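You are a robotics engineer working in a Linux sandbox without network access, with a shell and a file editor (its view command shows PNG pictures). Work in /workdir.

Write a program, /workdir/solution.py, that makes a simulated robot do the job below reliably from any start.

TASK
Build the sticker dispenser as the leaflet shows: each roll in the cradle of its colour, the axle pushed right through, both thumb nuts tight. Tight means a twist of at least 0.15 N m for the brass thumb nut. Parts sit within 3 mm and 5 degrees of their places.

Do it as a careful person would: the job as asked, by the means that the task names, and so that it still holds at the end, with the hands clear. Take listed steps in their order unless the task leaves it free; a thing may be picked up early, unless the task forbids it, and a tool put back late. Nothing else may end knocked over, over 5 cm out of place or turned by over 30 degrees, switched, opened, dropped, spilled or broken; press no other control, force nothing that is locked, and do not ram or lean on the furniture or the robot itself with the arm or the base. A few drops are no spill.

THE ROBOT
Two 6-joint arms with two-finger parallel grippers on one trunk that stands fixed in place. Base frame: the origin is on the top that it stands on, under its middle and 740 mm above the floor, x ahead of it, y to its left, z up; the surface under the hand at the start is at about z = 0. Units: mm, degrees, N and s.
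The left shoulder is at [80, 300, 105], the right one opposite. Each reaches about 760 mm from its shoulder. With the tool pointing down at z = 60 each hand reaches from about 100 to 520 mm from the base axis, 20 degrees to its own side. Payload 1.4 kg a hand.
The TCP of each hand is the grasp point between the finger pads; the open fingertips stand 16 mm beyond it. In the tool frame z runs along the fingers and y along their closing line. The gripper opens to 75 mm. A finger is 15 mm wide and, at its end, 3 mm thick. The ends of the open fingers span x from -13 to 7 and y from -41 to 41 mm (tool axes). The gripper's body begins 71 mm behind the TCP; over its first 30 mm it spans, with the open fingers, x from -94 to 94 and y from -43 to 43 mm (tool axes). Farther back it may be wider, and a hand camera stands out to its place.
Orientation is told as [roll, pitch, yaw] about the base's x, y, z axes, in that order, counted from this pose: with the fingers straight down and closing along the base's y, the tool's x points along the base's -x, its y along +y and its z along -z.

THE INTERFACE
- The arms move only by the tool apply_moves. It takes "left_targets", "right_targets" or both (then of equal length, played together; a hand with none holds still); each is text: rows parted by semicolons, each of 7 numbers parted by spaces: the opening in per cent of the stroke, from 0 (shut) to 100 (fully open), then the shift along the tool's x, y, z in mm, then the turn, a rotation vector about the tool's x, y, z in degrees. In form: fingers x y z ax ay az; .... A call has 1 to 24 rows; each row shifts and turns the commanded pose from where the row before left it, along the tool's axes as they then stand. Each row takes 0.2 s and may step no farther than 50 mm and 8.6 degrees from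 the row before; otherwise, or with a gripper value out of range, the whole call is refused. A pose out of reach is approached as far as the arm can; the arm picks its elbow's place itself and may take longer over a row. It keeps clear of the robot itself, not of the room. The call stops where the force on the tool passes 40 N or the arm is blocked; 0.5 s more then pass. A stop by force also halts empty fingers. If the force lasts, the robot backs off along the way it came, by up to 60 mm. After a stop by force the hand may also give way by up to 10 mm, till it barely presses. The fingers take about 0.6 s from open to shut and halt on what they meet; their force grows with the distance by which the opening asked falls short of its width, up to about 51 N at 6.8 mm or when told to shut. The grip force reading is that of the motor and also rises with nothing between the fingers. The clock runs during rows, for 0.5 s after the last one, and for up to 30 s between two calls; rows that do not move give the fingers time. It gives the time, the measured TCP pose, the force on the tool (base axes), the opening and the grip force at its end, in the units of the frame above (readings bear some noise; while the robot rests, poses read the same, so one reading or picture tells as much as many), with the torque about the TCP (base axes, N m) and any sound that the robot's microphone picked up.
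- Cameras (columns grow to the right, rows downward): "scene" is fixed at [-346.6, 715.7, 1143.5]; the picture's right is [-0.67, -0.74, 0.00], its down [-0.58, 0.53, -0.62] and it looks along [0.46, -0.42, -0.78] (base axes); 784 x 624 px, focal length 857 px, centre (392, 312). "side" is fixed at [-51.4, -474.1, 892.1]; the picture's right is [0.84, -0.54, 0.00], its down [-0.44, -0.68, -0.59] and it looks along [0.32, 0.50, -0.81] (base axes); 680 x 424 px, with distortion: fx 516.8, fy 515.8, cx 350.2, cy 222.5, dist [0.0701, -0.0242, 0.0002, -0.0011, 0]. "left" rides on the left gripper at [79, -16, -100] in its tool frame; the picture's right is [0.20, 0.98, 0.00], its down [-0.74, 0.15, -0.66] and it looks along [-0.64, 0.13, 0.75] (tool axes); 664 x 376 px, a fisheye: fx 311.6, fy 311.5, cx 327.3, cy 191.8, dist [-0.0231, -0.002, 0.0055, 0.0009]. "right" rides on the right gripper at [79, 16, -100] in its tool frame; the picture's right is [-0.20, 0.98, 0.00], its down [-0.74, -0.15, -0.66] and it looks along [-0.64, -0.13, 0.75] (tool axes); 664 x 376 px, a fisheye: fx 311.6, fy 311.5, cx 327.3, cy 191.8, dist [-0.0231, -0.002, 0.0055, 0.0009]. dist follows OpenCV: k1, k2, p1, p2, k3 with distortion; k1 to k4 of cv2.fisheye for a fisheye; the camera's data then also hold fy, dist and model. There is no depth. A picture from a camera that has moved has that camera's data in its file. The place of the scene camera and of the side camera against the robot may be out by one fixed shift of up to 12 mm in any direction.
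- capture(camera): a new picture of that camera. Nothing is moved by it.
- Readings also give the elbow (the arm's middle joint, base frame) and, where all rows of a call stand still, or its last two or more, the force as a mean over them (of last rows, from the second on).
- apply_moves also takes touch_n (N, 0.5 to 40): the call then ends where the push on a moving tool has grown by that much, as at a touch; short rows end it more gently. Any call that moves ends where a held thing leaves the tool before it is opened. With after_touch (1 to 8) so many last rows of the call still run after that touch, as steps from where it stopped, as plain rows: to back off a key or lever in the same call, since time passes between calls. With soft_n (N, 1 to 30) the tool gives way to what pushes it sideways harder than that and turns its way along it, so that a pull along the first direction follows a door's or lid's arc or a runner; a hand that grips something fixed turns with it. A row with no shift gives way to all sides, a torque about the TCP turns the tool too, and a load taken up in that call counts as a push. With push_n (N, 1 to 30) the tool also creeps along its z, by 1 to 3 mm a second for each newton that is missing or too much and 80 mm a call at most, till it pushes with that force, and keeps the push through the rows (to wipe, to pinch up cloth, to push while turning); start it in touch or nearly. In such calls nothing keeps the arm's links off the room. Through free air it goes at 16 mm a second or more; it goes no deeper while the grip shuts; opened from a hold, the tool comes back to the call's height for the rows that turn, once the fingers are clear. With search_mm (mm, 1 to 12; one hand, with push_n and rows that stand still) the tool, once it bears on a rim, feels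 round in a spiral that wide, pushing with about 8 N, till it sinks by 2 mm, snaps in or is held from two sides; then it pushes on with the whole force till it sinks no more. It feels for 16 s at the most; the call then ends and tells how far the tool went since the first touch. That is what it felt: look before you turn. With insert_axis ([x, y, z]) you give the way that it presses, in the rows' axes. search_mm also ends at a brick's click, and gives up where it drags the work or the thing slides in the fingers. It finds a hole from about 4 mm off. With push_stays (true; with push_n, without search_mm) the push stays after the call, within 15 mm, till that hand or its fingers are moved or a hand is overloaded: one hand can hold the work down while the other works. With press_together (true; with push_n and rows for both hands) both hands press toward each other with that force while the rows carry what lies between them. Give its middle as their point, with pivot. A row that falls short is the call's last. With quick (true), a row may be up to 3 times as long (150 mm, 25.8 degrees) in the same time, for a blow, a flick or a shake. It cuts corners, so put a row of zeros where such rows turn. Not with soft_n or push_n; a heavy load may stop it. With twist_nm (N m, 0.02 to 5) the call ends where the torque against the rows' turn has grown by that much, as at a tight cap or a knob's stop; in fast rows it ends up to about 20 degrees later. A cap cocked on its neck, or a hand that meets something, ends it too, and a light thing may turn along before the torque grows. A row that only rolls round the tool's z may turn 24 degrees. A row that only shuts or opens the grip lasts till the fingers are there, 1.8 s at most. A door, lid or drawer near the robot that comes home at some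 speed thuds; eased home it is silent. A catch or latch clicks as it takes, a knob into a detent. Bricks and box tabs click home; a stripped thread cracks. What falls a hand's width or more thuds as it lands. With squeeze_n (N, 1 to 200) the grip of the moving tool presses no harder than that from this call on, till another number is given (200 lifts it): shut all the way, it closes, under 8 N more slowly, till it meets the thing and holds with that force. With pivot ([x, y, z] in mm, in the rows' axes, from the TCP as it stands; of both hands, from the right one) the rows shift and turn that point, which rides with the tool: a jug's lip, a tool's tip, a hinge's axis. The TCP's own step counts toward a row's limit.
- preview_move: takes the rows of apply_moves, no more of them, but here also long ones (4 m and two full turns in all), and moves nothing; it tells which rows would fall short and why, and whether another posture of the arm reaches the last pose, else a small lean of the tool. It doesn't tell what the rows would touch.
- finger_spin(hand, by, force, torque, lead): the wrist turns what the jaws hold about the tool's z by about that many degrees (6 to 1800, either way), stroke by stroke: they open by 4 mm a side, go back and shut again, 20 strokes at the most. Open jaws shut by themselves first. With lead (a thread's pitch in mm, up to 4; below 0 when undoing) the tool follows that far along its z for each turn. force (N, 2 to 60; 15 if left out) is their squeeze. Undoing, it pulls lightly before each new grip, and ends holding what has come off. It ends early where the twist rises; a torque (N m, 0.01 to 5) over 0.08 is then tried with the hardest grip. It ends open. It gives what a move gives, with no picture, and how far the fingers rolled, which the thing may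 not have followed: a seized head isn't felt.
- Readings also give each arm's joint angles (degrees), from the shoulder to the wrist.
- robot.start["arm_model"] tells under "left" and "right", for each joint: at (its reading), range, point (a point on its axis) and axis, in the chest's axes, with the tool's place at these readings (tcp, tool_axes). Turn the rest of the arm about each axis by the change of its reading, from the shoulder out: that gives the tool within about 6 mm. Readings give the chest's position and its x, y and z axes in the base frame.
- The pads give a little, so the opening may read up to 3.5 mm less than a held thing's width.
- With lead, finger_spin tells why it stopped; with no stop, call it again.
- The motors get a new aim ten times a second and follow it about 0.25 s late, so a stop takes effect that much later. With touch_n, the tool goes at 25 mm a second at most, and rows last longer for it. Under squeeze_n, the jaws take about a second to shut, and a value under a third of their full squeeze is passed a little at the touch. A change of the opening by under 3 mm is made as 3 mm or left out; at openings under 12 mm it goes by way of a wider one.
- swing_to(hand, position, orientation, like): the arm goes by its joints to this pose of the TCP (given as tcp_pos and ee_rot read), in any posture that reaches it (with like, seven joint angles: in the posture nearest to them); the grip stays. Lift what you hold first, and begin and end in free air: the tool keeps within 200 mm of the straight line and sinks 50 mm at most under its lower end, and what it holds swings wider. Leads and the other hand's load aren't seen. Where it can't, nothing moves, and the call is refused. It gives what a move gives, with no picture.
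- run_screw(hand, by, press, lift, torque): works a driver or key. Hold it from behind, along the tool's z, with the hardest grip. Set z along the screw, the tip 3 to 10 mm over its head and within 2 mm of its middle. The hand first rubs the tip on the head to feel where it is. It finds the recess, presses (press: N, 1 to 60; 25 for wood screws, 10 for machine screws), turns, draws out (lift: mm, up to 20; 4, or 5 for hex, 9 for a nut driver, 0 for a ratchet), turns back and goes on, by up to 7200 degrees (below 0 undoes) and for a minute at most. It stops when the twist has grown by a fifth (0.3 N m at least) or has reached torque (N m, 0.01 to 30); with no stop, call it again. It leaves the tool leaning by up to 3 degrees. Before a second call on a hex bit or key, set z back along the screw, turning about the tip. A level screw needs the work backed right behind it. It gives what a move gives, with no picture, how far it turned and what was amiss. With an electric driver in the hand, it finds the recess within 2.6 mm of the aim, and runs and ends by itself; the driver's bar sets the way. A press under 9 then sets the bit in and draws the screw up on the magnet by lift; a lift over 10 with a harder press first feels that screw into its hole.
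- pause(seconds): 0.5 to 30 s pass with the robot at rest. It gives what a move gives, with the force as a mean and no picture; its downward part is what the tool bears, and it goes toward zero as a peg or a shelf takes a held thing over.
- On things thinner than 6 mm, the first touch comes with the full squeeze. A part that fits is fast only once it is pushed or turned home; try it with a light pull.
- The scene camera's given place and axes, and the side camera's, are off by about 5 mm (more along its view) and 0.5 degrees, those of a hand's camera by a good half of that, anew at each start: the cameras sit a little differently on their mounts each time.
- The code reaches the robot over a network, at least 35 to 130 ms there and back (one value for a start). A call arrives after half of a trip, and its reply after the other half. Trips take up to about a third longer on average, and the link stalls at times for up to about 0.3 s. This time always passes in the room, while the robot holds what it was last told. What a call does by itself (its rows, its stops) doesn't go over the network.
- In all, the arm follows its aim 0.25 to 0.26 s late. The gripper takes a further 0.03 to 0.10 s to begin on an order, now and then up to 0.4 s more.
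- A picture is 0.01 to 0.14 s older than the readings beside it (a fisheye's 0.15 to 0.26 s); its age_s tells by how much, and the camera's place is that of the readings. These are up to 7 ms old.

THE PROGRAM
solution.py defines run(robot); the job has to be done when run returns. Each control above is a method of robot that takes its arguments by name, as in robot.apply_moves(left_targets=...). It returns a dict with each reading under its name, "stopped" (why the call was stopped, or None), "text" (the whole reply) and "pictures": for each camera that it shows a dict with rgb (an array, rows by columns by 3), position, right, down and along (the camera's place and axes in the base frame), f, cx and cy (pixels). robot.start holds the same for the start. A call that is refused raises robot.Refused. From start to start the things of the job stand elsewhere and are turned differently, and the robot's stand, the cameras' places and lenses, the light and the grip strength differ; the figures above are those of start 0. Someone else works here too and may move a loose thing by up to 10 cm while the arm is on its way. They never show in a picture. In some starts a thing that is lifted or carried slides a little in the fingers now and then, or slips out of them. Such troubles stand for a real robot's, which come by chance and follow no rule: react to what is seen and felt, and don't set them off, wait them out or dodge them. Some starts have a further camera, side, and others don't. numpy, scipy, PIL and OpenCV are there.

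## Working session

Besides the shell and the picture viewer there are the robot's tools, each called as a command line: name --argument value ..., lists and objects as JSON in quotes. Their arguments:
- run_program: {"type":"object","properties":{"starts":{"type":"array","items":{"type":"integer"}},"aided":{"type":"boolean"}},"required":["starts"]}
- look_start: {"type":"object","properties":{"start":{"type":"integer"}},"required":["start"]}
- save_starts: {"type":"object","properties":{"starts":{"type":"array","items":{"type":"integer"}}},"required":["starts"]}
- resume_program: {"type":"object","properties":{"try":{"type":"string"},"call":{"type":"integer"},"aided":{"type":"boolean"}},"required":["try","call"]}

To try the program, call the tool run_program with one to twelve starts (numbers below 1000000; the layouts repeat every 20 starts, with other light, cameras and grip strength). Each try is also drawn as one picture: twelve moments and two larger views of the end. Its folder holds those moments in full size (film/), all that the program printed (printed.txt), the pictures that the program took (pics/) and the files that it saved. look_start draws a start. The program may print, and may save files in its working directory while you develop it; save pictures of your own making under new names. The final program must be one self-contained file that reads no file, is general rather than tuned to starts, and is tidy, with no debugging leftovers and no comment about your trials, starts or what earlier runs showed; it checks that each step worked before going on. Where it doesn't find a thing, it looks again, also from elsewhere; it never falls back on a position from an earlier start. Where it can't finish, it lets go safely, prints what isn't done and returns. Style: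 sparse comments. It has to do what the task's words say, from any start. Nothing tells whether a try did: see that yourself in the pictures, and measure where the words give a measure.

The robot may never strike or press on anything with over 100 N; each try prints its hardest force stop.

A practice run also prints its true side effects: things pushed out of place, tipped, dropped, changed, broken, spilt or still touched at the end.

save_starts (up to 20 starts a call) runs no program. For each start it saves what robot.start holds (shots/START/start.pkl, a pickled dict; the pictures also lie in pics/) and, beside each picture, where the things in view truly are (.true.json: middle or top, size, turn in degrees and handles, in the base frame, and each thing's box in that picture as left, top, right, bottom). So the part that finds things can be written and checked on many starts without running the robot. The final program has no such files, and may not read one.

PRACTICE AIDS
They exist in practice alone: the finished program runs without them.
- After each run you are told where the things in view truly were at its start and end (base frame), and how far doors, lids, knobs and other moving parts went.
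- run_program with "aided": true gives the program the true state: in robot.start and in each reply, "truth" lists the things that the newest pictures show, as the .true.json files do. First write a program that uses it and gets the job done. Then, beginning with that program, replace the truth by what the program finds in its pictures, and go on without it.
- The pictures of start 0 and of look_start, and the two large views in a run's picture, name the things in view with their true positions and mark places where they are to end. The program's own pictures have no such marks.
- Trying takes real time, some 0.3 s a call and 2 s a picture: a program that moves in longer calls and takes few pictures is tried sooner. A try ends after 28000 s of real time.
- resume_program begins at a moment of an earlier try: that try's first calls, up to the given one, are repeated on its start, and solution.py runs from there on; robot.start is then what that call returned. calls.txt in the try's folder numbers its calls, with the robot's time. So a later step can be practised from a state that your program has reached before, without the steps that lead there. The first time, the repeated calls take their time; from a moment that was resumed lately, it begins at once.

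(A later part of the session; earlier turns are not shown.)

View /workdir/v/m.png

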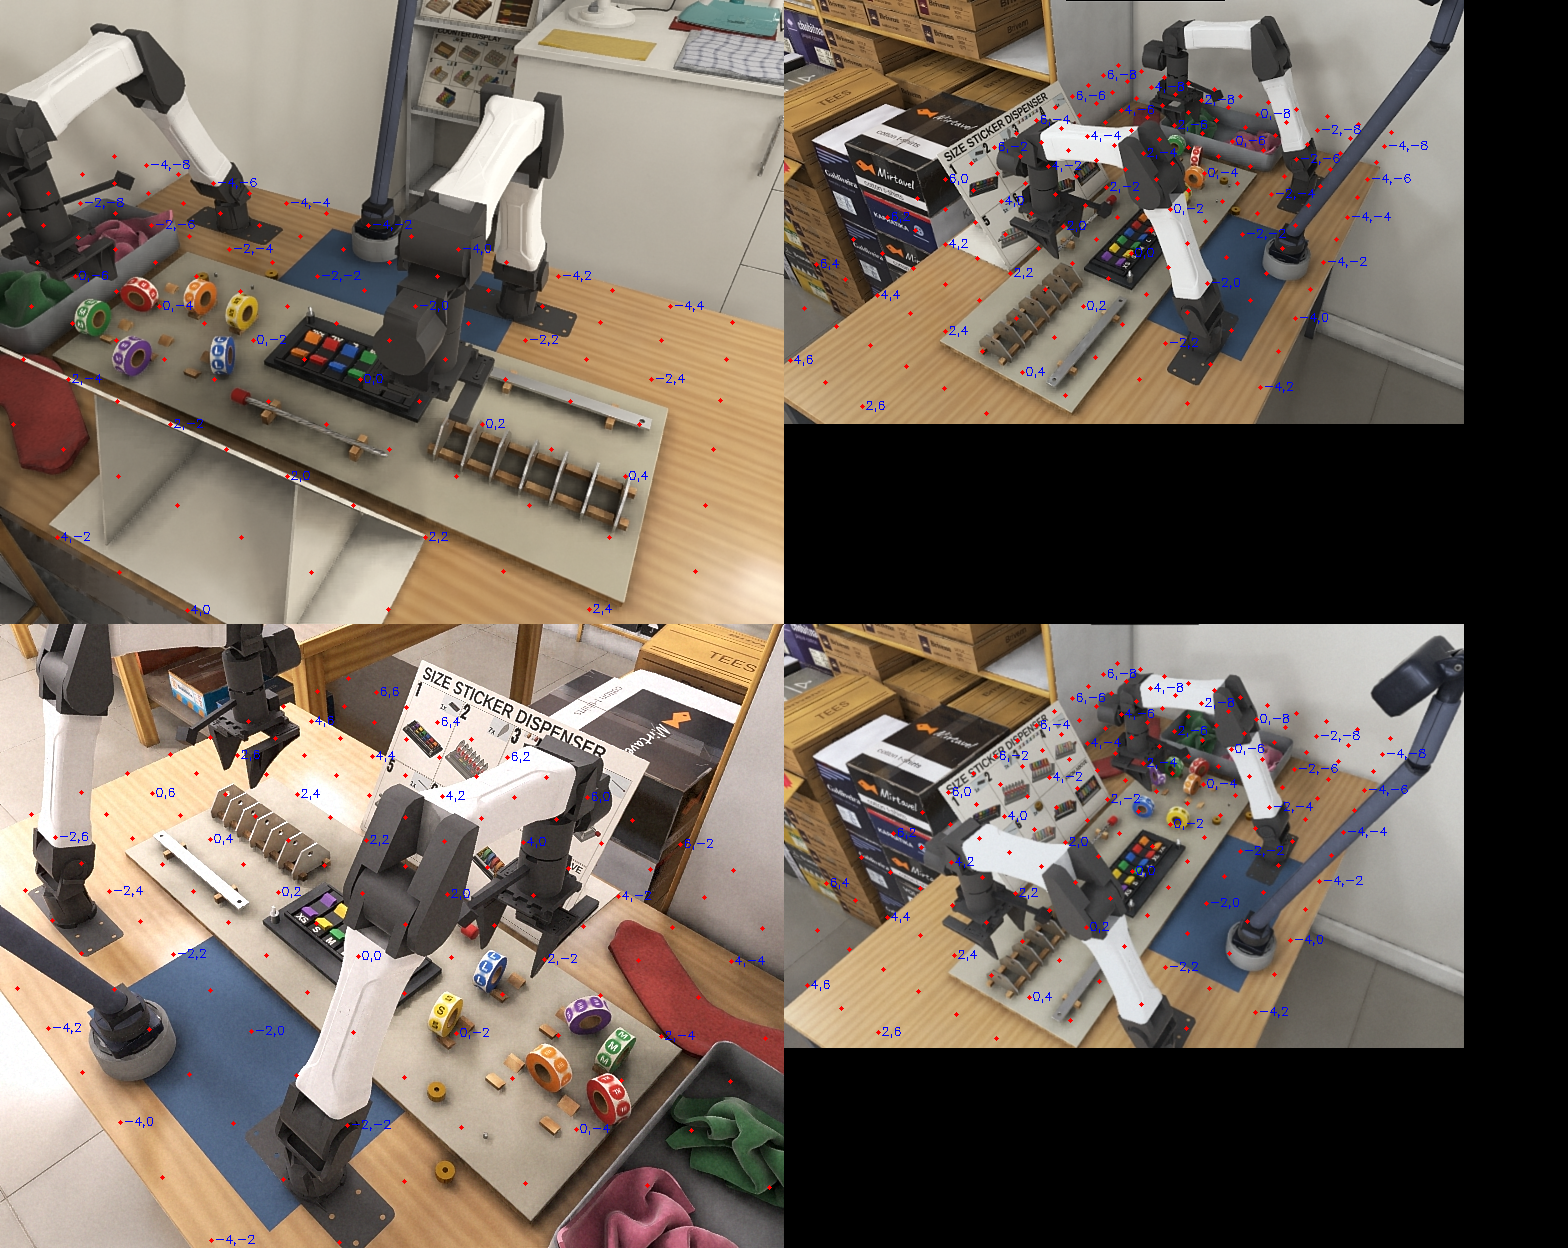

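```bash
cd /workdir && ls && cat mk.sh && wc -l src/*.py && cat src/a_geom.py src/b_vision.py
```

```text
dev
mk.sh
pics
runs
shots
solution.py
src
start0
v
#!/bin/bash
# mk.sh final | mk.sh [SKIP tuple]
cd /workdir
if [ "$1" = final ]; then cat src/[a-y]_*.py > solution.py; else cat src/[a-z]_*.py > solution.py
  [ -n "$1" ] && sed -i "s/^SKIP = ()/SKIP = $1/" solution.py; fi
python -m pyflakes solution.py 2>/dev/null | head; python -c "import ast;ast.parse(open('solution.py').read())"; wc -l solution.py; date
   87 src/a_geom.py
  290 src/b_vision.py
   45 src/c_kin.py
  104 src/d_models.py
   82 src/e_belief.py
  158 src/f_arm.py
   87 src/g_parts.py
   76 src/h_find.py
  281 src/i_scene.py
   79 src/j_plan.py
  164 src/k_hands.py
  163 src/l_job.py
   93 src/z_dev.py
 1709 total
import copy
import itertools

import cv2
import numpy as np
from scipy.spatial import ConvexHull
from scipy.spatial.transform import Rotation

X, Y, Z = np.eye(3)


# ---------------------------------------------------------------- geometry

def turn(vector):
    return Rotation.from_rotvec(np.radians(vector)).as_matrix()


def turn_of(R):
    return np.degrees(Rotation.from_matrix(R).as_rotvec())


def pose(p=(0, 0, 0), R=np.eye(3)):
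    T = np.eye(4)
    T[:3, :3], T[:3, 3] = R, p
    return T


def inv(T):
    return pose(-T[:3, :3].T @ T[:3, 3], T[:3, :3].T)


def act(T, points):
    return np.asarray(points, float) @ T[:3, :3].T + T[:3, 3]


def shifted(T, by):
    return pose(by) @ T


def nudge(step):
    return pose(step[:3], turn(step[3:]))


def gap(A, B):
    """Shift and turn that lead from pose A to pose B, in the outer frame."""
    return np.r_[B[:3, 3] - A[:3, 3], turn_of(B[:3, :3] @ A[:3, :3].T)]


def moved(T, step):
    return pose(T[:3, 3] + step[:3], turn(step[3:]) @ T[:3, :3])


def norm(v):
    return np.linalg.norm(v, axis=-1)


def unit(v):
    return v / (norm(v)[..., None] + 1e-12)


def angle(a, b):
    return np.degrees(np.arccos(np.clip(unit(np.asarray(a)) @ unit(np.asarray(b)), -1, 1)))


def poses_of(points, rotations):
    points, rotations = np.asarray(points, float), np.asarray(rotations, float)
    T = np.tile(np.eye(4), np.broadcast_shapes(points.shape[:-1], rotations.shape[:-2]) + (1, 1))
    T[..., :3, :3], T[..., :3, 3] = rotations, points
    return T


def box(xs, ys, zs):
    return np.array(list(itertools.product(xs, ys, zs)), float)


def prism(outline_xz, ys):
    return np.array([(x, y, z) for y in ys for x, z in outline_xz], float)


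def ring(centre, axis, radius, n=32):
    a = np.arange(n) * 2 * np.pi / n
    u = unit(np.cross(axis, Z if abs(axis[2]) < 0.9 else X))
    return np.asarray(centre) + radius * (np.outer(np.cos(a), u) + np.outer(np.sin(a), np.cross(axis, u)))


def lathe(centre, axis, profile, n=32):
    return np.vstack([ring(np.asarray(centre) + h * axis, axis, r, n) for h, r in profile])


# ---------------------------------------------------------------- seeing

DARK, VIVID, PLAIN, LIGHT = range(4)
TINTS = {'purple': (277, 16, 0.28), 'yellow': (47, 6, 0.55), 'green': (126, 18, 0.3), 'blue': (219, 10, 0.45),
         'red': (2, 7, 0.55), 'orange': (25, 5.5, 0.62), 'brass': (41, 6, 0.66)}


class Shape:
    """Convex solids and hole rims in one frame, with sample points along their edges."""

    def __init__(self):
        self.solids = []
        self.faces = []
        self.corners = np.zeros((0, 3))
        self.rows = []
        self.painted = np.zeros((0, 6))

    def solid(self, corners, look=None, spacing=2.5, creases=False, hides=True):
        hull = ConvexHull(corners)
        normals = hull.equations[:, :3]
        if hides:
            planes = hull.equations[np.unique(hull.equations.round(4), axis=0, return_index=True)[1]]
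            middle = (corners.min(0) + corners.max(0)) / 2
            self.solids.append((planes, middle, norm(corners - middle).max()))
            self.faces.append(corners[hull.simplices])
        for face, others in enumerate(hull.neighbors if look is not None else ()):
            for k, other in enumerate(others):
                bend = normals[face] @ normals[other]
                if other > face and bend < 0.9995:
                    i, j = np.delete(hull.simplices[face], k)
                    self._edge(corners, i, j, normals[face], normals[other], look, spacing, creases and bend < 0.8)
        self.corners = np.vstack([self.corners, corners])
        return self

    def rim(self, corners, facing, look):
        for i in range(len(corners)):
            inward = 0.02 * unit(corners.mean(0) - corners[i])
            self._edge(corners, i, (i + 1) % len(corners), facing + inward, inward - facing, look, 99, None)
        self.corners = np.vstack([self.corners, corners])
        return self

    def paint(self, points, normals):
        self.painted = np.vstack([self.painted, np.hstack([points, unit(normals + 0 * points)])])
        return self

    def _edge(self, corners, i, j, n1, n2, look, spacing, crease):
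        count = max(1, round(norm(corners[i] - corners[j]) / spacing))
        first = len(self.corners)
        for t in (np.arange(count) + 0.5) / count:
            self.rows.append((first + i, first + j, t, look, 2 if crease is None else crease, *n1, *n2))

    def done(self):
        rows = np.array(self.rows, float).reshape(-1, 11)
        a, b = self.corners[rows[:, 0].astype(int)], self.corners[rows[:, 1].astype(int)]
        self.points, self.tangents = a + rows[:, 2:3] * (b - a), unit(b - a)
        self.look, self.mode = rows[:, 3].astype(int), rows[:, 4].astype(int)
        self.n1, self.n2 = rows[:, 5:8], rows[:, 8:]
        return self

    def skin(self, *spacings):
        """Points spread over the solids' surfaces."""
        found = []
        for faces, spacing in zip(self.faces, itertools.cycle(spacings)):
            points = [faces.reshape(-1, 3)]
            for a, b, c in faces:
                n = int(max(norm(a - b), norm(b - c), norm(c - a)) / spacing * 1.5) + 1
                u, v = np.nonzero(np.add.outer(np.arange(n + 1), np.arange(n + 1)) <= n)
                points.append(a + np.outer(u / n, b - a) + np.outer(v / n, c - a))
            points = np.vstack(points)
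            found.append(points[np.unique(np.floor(points / spacing), axis=0, return_index=True)[1]])
        return np.vstack(found)

    def hides(self, eye, points, margin=0.0):
        """Which points cannot be seen from the eye, with every solid grown by the margin."""
        rays = points - eye
        lengths = norm(rays)
        hidden = np.zeros(len(points), bool)
        for planes, middle, radius in self.solids if len(points) else ():
            along = np.clip(rays @ (middle - eye) / lengths ** 2, 0, 1)
            near = np.flatnonzero(~hidden & (norm(eye + along[:, None] * rays - middle) < radius + 2 * abs(margin)))
            if len(near):
                slope = rays[near] @ planes[:, :3].T + 1e-9
                t = -(planes[:, :3] @ eye + planes[:, 3] - margin) / slope
                enter = np.where(slope < 0, t, 0).max(1)
                hidden[near] = enter < np.minimum(np.where(slope > 0, t, 1).min(1), 1)
        return hidden


class View:
    """A picture with its lens, its camera's pose T and the solids that stand in its way."""

    def __init__(self, picture):
        self.lens = {k: v for k, v in picture.items() if k != 'rgb'}
        axes = np.array([picture['right'], picture['down'], picture['along']], float).T
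        self.T = pose(picture['position'], Rotation.from_matrix(axes).as_matrix())
        self.rgb = cv2.GaussianBlur(picture['rgb'].astype(np.float32), (0, 0), 0.7)
        self.focal = np.array([picture['f'], picture.get('fy', picture['f'])])
        self.middle = np.array([picture['cx'], picture['cy']]) - 0.5
        self.fisheye = picture.get('model') == 'fisheye'
        self.blockers = []
        self.balance = np.ones(3)
        self.tints, self.gradients, self.open = {}, {}, {}

    def slopes(self, blur):
        """The gradients of brightness and of vividness."""
        if blur not in self.gradients:
            soft = cv2.GaussianBlur(self.rgb, (0, 0), blur)
            soft = np.dstack([soft.mean(2), np.ptp(soft, axis=2)])
            self.gradients[blur] = np.dstack([*np.gradient(soft, axis=(1, 0))]).astype(np.float32) * 2.5 * blur
        return self.gradients[blur]

    def tint(self, colour):
        """How much each pixel looks like the colour, from 0 to 1."""
        if colour not in self.tints:
            hue, sat, value = cv2.split(cv2.cvtColor((self.rgb * self.balance).astype(np.float32), cv2.COLOR_RGB2HSV))
            middle, spread, least = TINTS[colour]
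            off = abs((hue - middle + 180) % 360 - 180)
            self.tints[colour] = (np.clip(2 - off / spread, 0, 1) * np.clip((sat - least) / 0.12, 0, 1)
                                  * np.clip((value - 15) / 15, 0, 1)).astype(np.float32)
        return self.tints[colour]

    def _bent(self, theta):
        return theta * np.polyval([*self.lens['dist'][::-1], 1], theta ** 2)

    def pixels(self, points):
        p = act(inv(self.T), points)
        if self.fisheye:
            r = np.hypot(p[..., :1], p[..., 1:2]) + 1e-9
            xy = p[..., :2] / r * self._bent(np.minimum(np.arctan2(r, p[..., 2:]), 1.5))
        else:
            xy = np.clip(p[..., :2] / np.maximum(p[..., 2:], 1), -1.2, 1.2)
            if 'dist' in self.lens:
                r2 = (xy ** 2).sum(-1, keepdims=True)
                xy = xy * (1 + self.lens['dist'][0] * r2 + self.lens['dist'][1] * r2 ** 2)
        return xy * self.focal + self.middle

    def rays(self, pixels):
        xy = (np.asarray(pixels, float) - self.middle) / self.focal
        r = norm(xy)[..., None] + 1e-9
        theta = r if self.fisheye else np.arctan(r)
        for _ in range(4 if self.fisheye else 0):
            theta = theta + r - self._bent(theta)
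        return np.concatenate([xy / r * np.sin(theta), np.cos(theta)], -1) @ self.T[:3, :3].T

    def on_level(self, pixels, z):
        rays = self.rays(pixels)
        return self.T[:3, 3] + rays * (z - self.T[2, 3]) / np.minimum(rays[..., 2:], -1e-3)

    def inside(self, pixels, border=3):
        ok = ((pixels >= border) & (pixels <= np.array(self.rgb.shape[1::-1]) - 1 - border)).all(-1)
        return ok & (norm(pixels - self.middle) < 325 - border) if self.fisheye else ok

    def shows(self, points, skip=None):
        ok = self.inside(self.pixels(points))
        for shape, T, margin in self.blockers:
            if shape is not skip:
                back = inv(T)
                ok[ok] = ~shape.hides(act(back, self.T[:3, 3]), act(back, points[ok]), margin)
        return ok

    def colours(self, pixels, image=None):
        flat = pixels.reshape(-1, 2).astype(np.float32)
        padded = np.vstack([flat, np.zeros((-len(flat) % 512 or 512, 2), np.float32)]).reshape(-1, 512, 2)
        image = self.rgb if image is None else image
        found = cv2.remap(image, padded, None, cv2.INTER_LINEAR, borderMode=cv2.BORDER_REPLICATE)
        return found.reshape(padded.size // 2, -1)[:len(flat)].reshape(pixels.shape[:-1] + image.shape[2:])

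    def outline(self, shape, T):
        """Indices of the shape's edge points that should show, and their kind of contrast."""
        eye = act(inv(T), self.T[:3, 3])
        sight = unit(eye - shape.points)
        f1, f2 = (sight * shape.n1).sum(1), (sight * shape.n2).sum(1)
        contour = np.where(shape.mode == 2, f1 > 0.2, f1 * f2 < 0)
        index = np.flatnonzero(contour | ((shape.mode == 1) & (f1 > 0.1) & (f2 > 0.1)))
        index = index[self.shows(act(T, shape.points[index]), shape)]
        index = index[~shape.hides(eye, shape.points[index] + 0.3 * sight[index], -0.15)]
        return index, np.where(contour[index], shape.look[index], PLAIN)

    def edge_frames(self, shape, T, index):
        """Pixels of edge points and the picture's directions that point outward there."""
        points, tangents = act(T, shape.points[index]), shape.tangents[index] @ T[:3, :3].T
        across = unit(np.cross(tangents, points - self.T[:3, 3]))
        across *= np.sign((across * ((shape.n1 + shape.n2)[index] @ T[:3, :3].T)).sum(1) + 1e-9)[:, None]
        uv = self.pixels(points)
        normals = unit(self.pixels(points + 0.2 * tangents) - uv) @ [[0, 1], [-1, 0]]
        return uv, normals * np.sign(((self.pixels(points + 0.2 * across) - uv) * normals).sum(1) + 1e-12)[:, None]

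    def contrast(self, uv, normals, look, reach):
        """How much like the expected edge the picture is, at whole pixels across each edge point."""
        across = np.arange(-reach - 1, reach + 2)[None, :, None, None] * normals[:, None, None]
        along = np.array([-1.5, 0, 1.5])[None, None, :, None] * (normals @ [[0, 1], [-1, 0]])[:, None, None]
        rgb = self.colours(uv[:, None, None] + across + along).mean(2)
        rise = rgb[:, 2:] - rgb[:, :-2]
        vivid = np.ptp(rgb, axis=2)
        kinds = [rise.mean(2), vivid[:, :-2] - vivid[:, 2:], norm(rise) / 1.7, -rise.mean(2)]
        return np.maximum(np.choose(look[:, None], kinds), 0)

    def matches(self, shape, T, index, look, reach):
        """For each edge point the picture's nearest fitting edge: pixel, direction and weight."""
        uv, normals = self.edge_frames(shape, T, index)
        c = self.contrast(uv, normals, look, reach + 1)
        before, here, after = c[:, :-2], c[:, 1:-1], c[:, 2:]
        offsets = np.arange(-reach, reach + 1)
        merit = np.sqrt(here) * ((here >= before) & (here > after)) * np.exp(-(offsets / reach) ** 2)
        k = merit.argmax(1)
        before, here, after, merit = (a[np.arange(len(k)), k] for a in (before, here, after, merit))
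        offset = offsets[k] + (after - before) / (2 * np.maximum(2 * here - before - after, 1e-3))
        weight = (merit > 0) * np.clip((here - 3) / 15, 0, 1)
        return uv + np.clip(offset, -reach - 1, reach + 1)[:, None] * normals, normals, weight


class Fit:
    def __init__(self, T, share, count, spread):
        self.T, self.share, self.count, self.spread = T, share, count, spread


def align(views, shape, T, sigma, frame=None, reaches=(6, 4, 2, 2), start=None):
    """The pose near T at which the shape's edges lie on those of the views.

    sigma holds the expected errors (mm, degrees) along and about the axes of the frame.
    """
    frame = T if frame is None else frame
    local = inv(frame) @ T
    sigma = np.asarray(sigma, float)
    prior = np.linalg.inv(sigma) if sigma.ndim == 2 else np.diag(sigma ** -2)
    x = np.zeros(6) if start is None else gap(np.eye(4), inv(frame) @ start @ inv(local))
    for reach in reaches:
        now = frame @ nudge(x) @ local
        found = []
        for view in views:
            index, look = view.outline(shape, now)
            found.append((view, shape.points[index], *view.matches(shape, now, index, look, reach)))

        def misses(x):
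            now = frame @ nudge(x) @ local
            return np.concatenate([((v.pixels(act(now, p)) - uv) * n).sum(1) for v, p, uv, n, _ in found])

        weight = np.concatenate([f[4] for f in found])
        miss = misses(x)
        J = np.array([(misses(x + 0.01 * e) - miss) / 0.01 for e in np.eye(6)]).T
        for scale in (0.6, 0.4, 0.3, 0.3):
            w = weight / (1 + (miss / (scale * reach)) ** 2) ** 2 / 2
            H = J.T @ (J * w[:, None]) + prior
            step = -np.linalg.solve(H, J.T @ (w * miss) + prior @ x)
            x, miss = x + step, miss + J @ step
    hits = (weight * (abs(miss) < 1)).sum()
    return Fit(frame @ nudge(x) @ local, hits / max(len(miss), 1), hits, np.linalg.inv(H))


def placed(poses, points):
    return points @ poses[:, :3, :3].transpose(0, 2, 1) + poses[:, None, :3, 3]


def search(views, shape, poses, blur=1.5, most=250):
    """Rates poses that lie near the first one by the edges that the views show under them."""
    total, count = np.zeros(len(poses)), 0
    for view in views:
        index, look = view.outline(shape, poses[0])
        keep = np.linspace(0, len(index) - 1, min(most, len(index))).astype(int)
        index, look = index[keep], look[keep]
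        normals = view.edge_frames(shape, poses[0], index)[1]
        uv = view.pixels(placed(poses, shape.points[index]))
        g = view.colours(uv, view.slopes(blur))
        light, vivid = (g[..., :2] * normals[:, :1] + g[..., 2:] * normals[:, 1:]).transpose(2, 0, 1)
        c = np.maximum(np.choose(look[None], [light, -vivid, np.hypot(light, vivid) / 2, -light]), 0)
        total += (c / (c + 20) * view.inside(uv)).sum(1)
        count += len(index)
    return total / (count + 15)


def coloured(views, shape, poses, colour):
    """Rates poses that lie near the first one by how much of the painted surface shows the colour."""
    total, count = np.zeros(len(poses)), 0
    points, normals = shape.painted[:, :3], shape.painted[:, 3:]
    for view in views:
        facing = (unit(act(inv(poses[0]), view.T[:3, 3]) - points) * normals).sum(1)
        keep = np.flatnonzero(facing > 0.2)
        keep = keep[view.shows(act(poses[0], points[keep]), shape)]
        total += view.colours(view.pixels(placed(poses, points[keep])), view.tint(colour)) @ facing[keep]
        count += facing[keep].sum()
    return total / (count + 2)


def around(T, frame, spans, steps):
    """T and a grid of poses about it, along and about the axes of the frame."""
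    axes = [np.arange(-(s // d), s // d + 1) * d if s else [0] for s, d in zip(spans, steps)]
    grid = np.array([(0,) * 6, *itertools.product(*axes)], float)
    return frame @ poses_of(grid[:, :3], turn(grid[:, 3:])) @ inv(frame) @ T
```

```bash
cd /workdir && cat src/c_kin.py src/d_models.py src/e_belief.py
```

```text
# ---------------------------------------------------------------- the arms' kinematics

DOWN = np.diag([-1.0, 1.0, -1.0])
FOOT = {'left': np.array([60.0, 300.0, 105.0]), 'right': np.array([60.0, -300.0, 105.0])}
LINKS = np.array([(0, 0, 0), (20, 0, 0), (0, 0, 264), (-60, 0, 245), (0, 0, 74), (0, 0, 0)], float)
AXES = np.array([Z, Y, Y, Y, -X, -Z])
TIP = np.array([44.0, 0.0, 166.3])
LOWEST = np.array([-148, -88, 20, -88, -88, -118])
HIGHEST = np.array([148, 118, 175, 88, 88, 118])


def attitude(roll, pitch, yaw):
    return Rotation.from_euler('xyz', [roll, pitch, yaw], degrees=True).as_matrix() @ DOWN


def chain(side, q):
    """The frames of the six joints and of the tool."""
    frames, T = [], pose(FOOT[side])
    for link, R in zip(LINKS, turn(AXES * np.asarray(q)[:, None])):
        T = T @ pose(link, R)
        frames.append(T)
    return np.array(frames + [T @ pose(TIP)])


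def joints(side, T):
    """Joint angles for one or many tool poses."""
    R = T[..., :3, :3]
    w = T[..., :3, 3] - R @ TIP - FOOT[side]
    swing = np.arctan2(w[..., 1], w[..., 0])
    c, s = np.cos(swing)[..., None], np.sin(swing)[..., None]
    out, across, up = c * R[..., 0, :] + s * R[..., 1, :], c * R[..., 1, :] - s * R[..., 0, :], R[..., 2, :]
    pitch = np.arctan2(out[..., 2], -up[..., 2])
    r, h = np.hypot(w[..., 0], w[..., 1]) - LINKS[1, 0] - LINKS[4, 2] * np.sin(pitch), w[..., 2] + LINKS[4, 2] * np.cos(pitch)
    upper, fore, span = norm(LINKS[2]), norm(LINKS[3]), np.hypot(r, h)
    shoulder = np.arctan2(r, h) - np.arccos(np.clip((upper ** 2 + span ** 2 - fore ** 2) / (2 * upper * span), -1, 1))
    elbow = np.arctan2(r - upper * np.sin(shoulder), h - upper * np.cos(shoulder)) - shoulder - np.arctan2(*LINKS[3, ::2])
    hinge = -np.cos(pitch)[..., None] * out - np.sin(pitch)[..., None] * up
    return np.degrees(np.stack([swing, shoulder, elbow, np.pi - pitch - shoulder - elbow,
                                np.arcsin(np.clip(across[..., 2], -1, 1)), np.arctan2(hinge[..., 1], hinge[..., 0])], -1))


def spare(q):
    return np.minimum(q - LOWEST, HIGHEST - q).min(-1)


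# ---------------------------------------------------------------- shapes
# Places are in the kit's frame: origin under the middle of the cradles, y along the axle, z up from the table.

BOARD_TOP, SLOT_FLOOR, WEDGE_TOP, AXLE_LEVEL, SHOULDER_TOP, STUD_TOP = 12.0, 22.0, 37.0, 57.5, 37.8, 51.8
BOARD_X, BOARD_Y = (-139.5, 178.5), (-439.5, 439.5)
SLOTS = 33.0 * np.arange(-3, 4)
CRADLES = dict(zip(('orange', 'red', 'blue', 'green', 'yellow', 'purple'), 33.0 * (np.arange(6) - 2.5)))
STUDS = np.array([(-62.0, -114.0), (-62.0, 114.0)])
RACK = [np.array([60.0, 176.0 + 39 * k, 36.0]) for k in range(7)]
AXLE_REST, BAR_REST = (130.0, 0.0, 27.5), (-80.0, 295.0, 26.6)
CHOCKS = list(itertools.product((-15.0, 95.0), (-215.0, -300.0, -385.0)))


def mirrored(outline, middle=0.0):
    return [[(middle + s * x, z) for x, z in outline] for s in (1, -1)]


def build_kit():
    kit = Shape()
    kit.solid(box(BOARD_X, BOARD_Y, (BOARD_TOP - 0.3, BOARD_TOP)), PLAIN, 6, hides=False)
    kit.solid(box((-75.6, 49.5), (-129.6, 129.6), (BOARD_TOP, 21.6)), DARK, 2)
    kit.solid(box((-46, 46), (-113, 113), (19, 29.6)))
    for y in CRADLES.values():
        for outline in mirrored([(9.8, 29.85), (25.9, 30.1), (25.9, 36.9), (19.4, 36.8)]):
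            kit.solid(prism(outline, (y - 11, y + 11)), VIVID, 2)
    for x, y in STUDS:
        kit.solid(lathe((x, y, 0), Z, [(21.6, 7), (SHOULDER_TOP, 7)], 24), PLAIN, 1.5, True)
        kit.solid(lathe((x, y, 0), Z, [(SHOULDER_TOP - 1, 3), (49.6, 3), (STUD_TOP, 2)], 16), PLAIN, 1)
    for x, y in CHOCKS:
        for outline in mirrored([(10, 12), (25.5, 12), (25.5, 19.3), (19.4, 18.5)], x):
            kit.solid(prism(outline, (y - 10.8, y + 10.8)), VIVID, 3)
    for x in (35, 85):
        kit.solid(box((x - 4.8, x + 4.8), (162, 424), (BOARD_TOP, 22)), VIVID, 3)
    for y in (-60, 80):
        for outline in mirrored([(0, 12), (16, 12), (16, 29.2), (5.3, 29.2), (0, 22)], 130):
            kit.solid(prism(outline, (y - 4.85, y + 4.85)), VIVID, 2)
    for y in (220, 370):
        kit.solid(box((-99.6, -60.4), (y - 4.5, y + 4.5), (BOARD_TOP, 24.2)), VIVID, 2)
    return kit.done()


def build_surroundings():
    """The table and the board, both a little low so that fingers may skim them, the leaflet and the tray."""
    room = Shape().solid(box((-900, 900), (-1200, 1200), (-50, -3))).solid(box(BOARD_X, BOARD_Y, (-3, BOARD_TOP - 3)))
    room.solid(prism([(183, 0), (235, 290), (330, 290), (330, 0)], (-225, 225)))
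    return room.solid(box((-185, 200), (-680, -463), (0, 62))).done()


def build_plate():
    outline = sum(mirrored([(38, -24), (40, -20.6), (40, -8.3), (16, 24)]), [])
    plate = Shape().solid(prism(outline, (-1.5, 1.5)), PLAIN, 2, True)
    for s in (1, -1):
        plate.rim(ring((0, 1.5 * s, 11.5), Y, 4.9, 16), s * Y, PLAIN)
        for x, z, facing in ((16, 24, (0.45, 0, 0.9)), (40, -8.3, (0.95, 0, 0.3))):
            plate.rim(np.linspace((s * x, -0.7, z), (s * x, 0.7, z), 6), np.multiply(facing, (s, 1, 1)), PLAIN)
    return plate.done()


def build_roll():
    roll = Shape().solid(lathe((0, 0, 0), Y, [(-11, 27.5), (11, 27.5)], 48), PLAIN, 3, True)
    for s in (1, -1):
        roll.rim(ring((0, 11 * s, 0), Y, 12.5, 20), s * Y, PLAIN)
        roll.paint(lathe((0, 11 * s, 0), Y, [(0, 17), (0, 24)], 16), s * Y)
    return roll.paint(ring((0, 0, 0), Y, 27.5), ring((0, 0, 0), Y, 1)).done()


def build_axle():
    axle = Shape().solid(lathe((0, 0, 0), Y, [(-103, 3.85), (116.5, 3.85), (123, 1.6)], 16), PLAIN, 2)
    axle.solid(lathe((0, 0, 0), Y, [(-122.3, 9.8), (-101.6, 9.8)], 32), VIVID, 1.5)
    for y in (-118, -112, -106):
        axle.paint(ring((0, y, 0), Y, 9.8, 20), ring((0, 0, 0), Y, 1, 20))
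    return axle.done()


def build_bar():
    bar = Shape().solid(box((-10, 10), (-126, 126), (-2.3, 2.3)), PLAIN, 2.5, True)
    for y, s in itertools.product((-114, 114), (1, -1)):
        bar.rim(ring((0, y, 2.3 * s), Z, 3.55, 20), s * Z, PLAIN)
    return bar.done()


def build_nut():
    nut = Shape().solid(lathe((0, 0, 0), Z, [(-6, 11), (6, 11)], 40), PLAIN, 1.5, True)
    for s in (1, -1):
        nut.rim(ring((0, 0, 6 * s), Z, 3, 12), s * Z, PLAIN)
        nut.paint(lathe((0, 0, 6 * s), Z, [(0, 6), (0, 9)], 12), s * Z)
    return nut.paint(ring((0, 0, 0), Z, 11, 24), ring((0, 0, 0), Z, 1, 24)).done()


def build_finger(way, near):
    """A finger whose pad lies in y = 0; the one on the camera's side has a thicker root."""
    tip = [(6.2, 0, 15.3), (-4.6, 0, 15.3), (6.2, 2.9, 15.3), (-4.6, 2, 15.3), (-18.5, 0.3, 1.4)]
    middle = [(6, 0.6, -10.4), (-27.5, 0.6, -10.4), (6, 7.5, -10.4), (-27.5, 5, -10.4)]
    root = [(8.9, 3.8, -56), (-69, 3.8, -56), (8.9, 26.2, -62) if near else (8.9, 21.6, -53.4), (-69, 15, -56)]
    finger = Shape().solid(np.array(tip + middle) * [1, way, 1], DARK, 1).solid(np.array(middle + root) * [1, way, 1], DARK, 1.5)
    return finger.solid(box((-60, 10), (2 * way, 24 * way), (-75, -60 if near else -55))).done()


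KIT, ROOM = build_kit(), build_surroundings()
PALM = Shape().solid(box((-94, 10), (-46, 46), (-101, -68))).solid(lathe((-44, 0, 0), Z, [(-190, 36), (-101, 36)], 10)).done()
CAMERA_BODY = Shape().solid(prism([(0, -101), (0, -125), (80, -135), (104, -108), (88, -86), (55, -90)], (-40, 40))).done()
PLATE, ROLL, AXLE, BAR, NUT = build_plate(), build_roll(), build_axle(), build_bar(), build_nut()


# ---------------------------------------------------------------- where the hands truly are

class Belief:
    """A Kalman filter that turns joint readings into true tool poses in the kit's frame.

    Its state is the kit's shift and turn and, for each arm, joint offsets, sag under load,
    the seat of the foot, the seat of the tool and the play left in each joint.
    """
    OFFSET, SAG, SEAT, TOOL, PLAY = slice(0, 6), slice(6, 10), slice(10, 16), slice(16, 22), slice(22, 28)
    SPREAD = np.array([1.5, 1.5, 2, 2.5, 2.5, 2.5, 0.1, 0.2, 0.4, 0.4, 5, 5, 3, 0.6, 0.6, 0.3,
                       1.2, 1.2, 1.5, 0.25, 0.25, 0.1, 0.17, 0.07, 0.07, 0.1, 0.14, 0.1])
    PICTURE_NOISE = np.diag(np.array([0.2, 0.2, 0.3, 0.06, 0.06, 0.06]) ** 2)

    def __init__(self):
        self.kit = pose((305, 55, 0))
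        self.index = {'left': 3 + np.arange(28), 'right': 31 + np.arange(28)}
        self.x = np.zeros(59)
        self.P = np.diag(np.r_[25, 25, 3, self.SPREAD, self.SPREAD] ** 2)

    @staticmethod
    def loads(q):
        """Rough gravity torques on the four middle joints (N m)."""
        a = np.radians(q)
        upper, fore, hand = a[..., 1], a[..., 1] + a[..., 2] - 0.24, a[..., 1:4].sum(-1)
        x, y = 0.5 * np.cos(a[..., 5]), -0.5 * np.sin(a[..., 5])
        y, z = y * np.cos(a[..., 4]) + 0.55 * np.sin(a[..., 4]), 1 + 0.55 * np.cos(a[..., 4]) - y * np.sin(a[..., 4])
        wrist = x * np.cos(hand) + z * np.sin(hand)
        elbow = wrist + 4.7 * (np.sin(fore) - 1)
        return np.stack([elbow + 7.8 * np.sin(upper), elbow, wrist, y * np.cos(hand)], -1)

    def base(self, x=None):
        """The robot's base frame, seen from the kit."""
        x = self.x if x is None else x
        return inv(self.kit @ pose((x[0], x[1], 0), turn(Z * x[2])))

    def _errors(self, side, q, x):
        own = x[self.index[side]]
        bend = np.zeros(np.shape(q)) + own[self.OFFSET] + own[self.PLAY]
        bend[..., 1:5] += own[self.SAG] * self.loads(q)
        return self.base(x) @ pose(FOOT[side]) @ nudge(own[self.SEAT]) @ pose(-FOOT[side]), bend, nudge(own[self.TOOL])

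    def frames(self, side, q, x=None):
        stand, bend, tool = self._errors(side, q, self.x if x is None else x)
        frames = stand @ chain(side, q + bend)
        frames[-1] = frames[-1] @ tool
        return frames

    def readings(self, side, T):
        """The joint readings at which the tool truly stands at T, and the degrees to spare."""
        stand, _, tool = self._errors(side, np.zeros(6), self.x)
        true = joints(side, inv(stand) @ T @ inv(tool))
        q = true - self._errors(side, true, self.x)[1]
        return q, spare(q)

    def drift(self, side, travel):
        play = self.index[side][self.PLAY]
        kept = np.exp(-travel / np.array([0.5, 4, 4, 4, 3, 3]))
        self.x[play] *= kept
        self.P[play] *= kept[:, None]
        self.P[:, play] *= kept
        self.P[play, play] += self.SPREAD[self.PLAY] ** 2 * (1 - kept ** 2)

    def doubt(self, side, q):
        """How the tool's pose, in its own axes, hangs on the state, and its covariance."""
        back = inv(self.frames(side, q)[-1])
        C = np.zeros((6, len(self.x)))
        for k in (0, 1, 2, *self.index[side]):
            x = self.x.copy()
            x[k] += 0.01
            C[:, k] = gap(np.eye(4), back @ self.frames(side, q, x)[-1]) / 0.01
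        return C, C @ self.P @ C.T + self.PICTURE_NOISE

    def learn(self, side, q, T, spread):
        C, before = self.doubt(side, q)
        gain = self.P @ C.T @ np.linalg.inv(before)
        start = self.x
        for _ in range(2):
            error = gap(np.eye(4), inv(self.frames(side, q)[-1]) @ T)
            self.x = start + gain @ (error + C @ (self.x - start))
        self.P = self.P - gain @ (before - spread) @ gain.T
```

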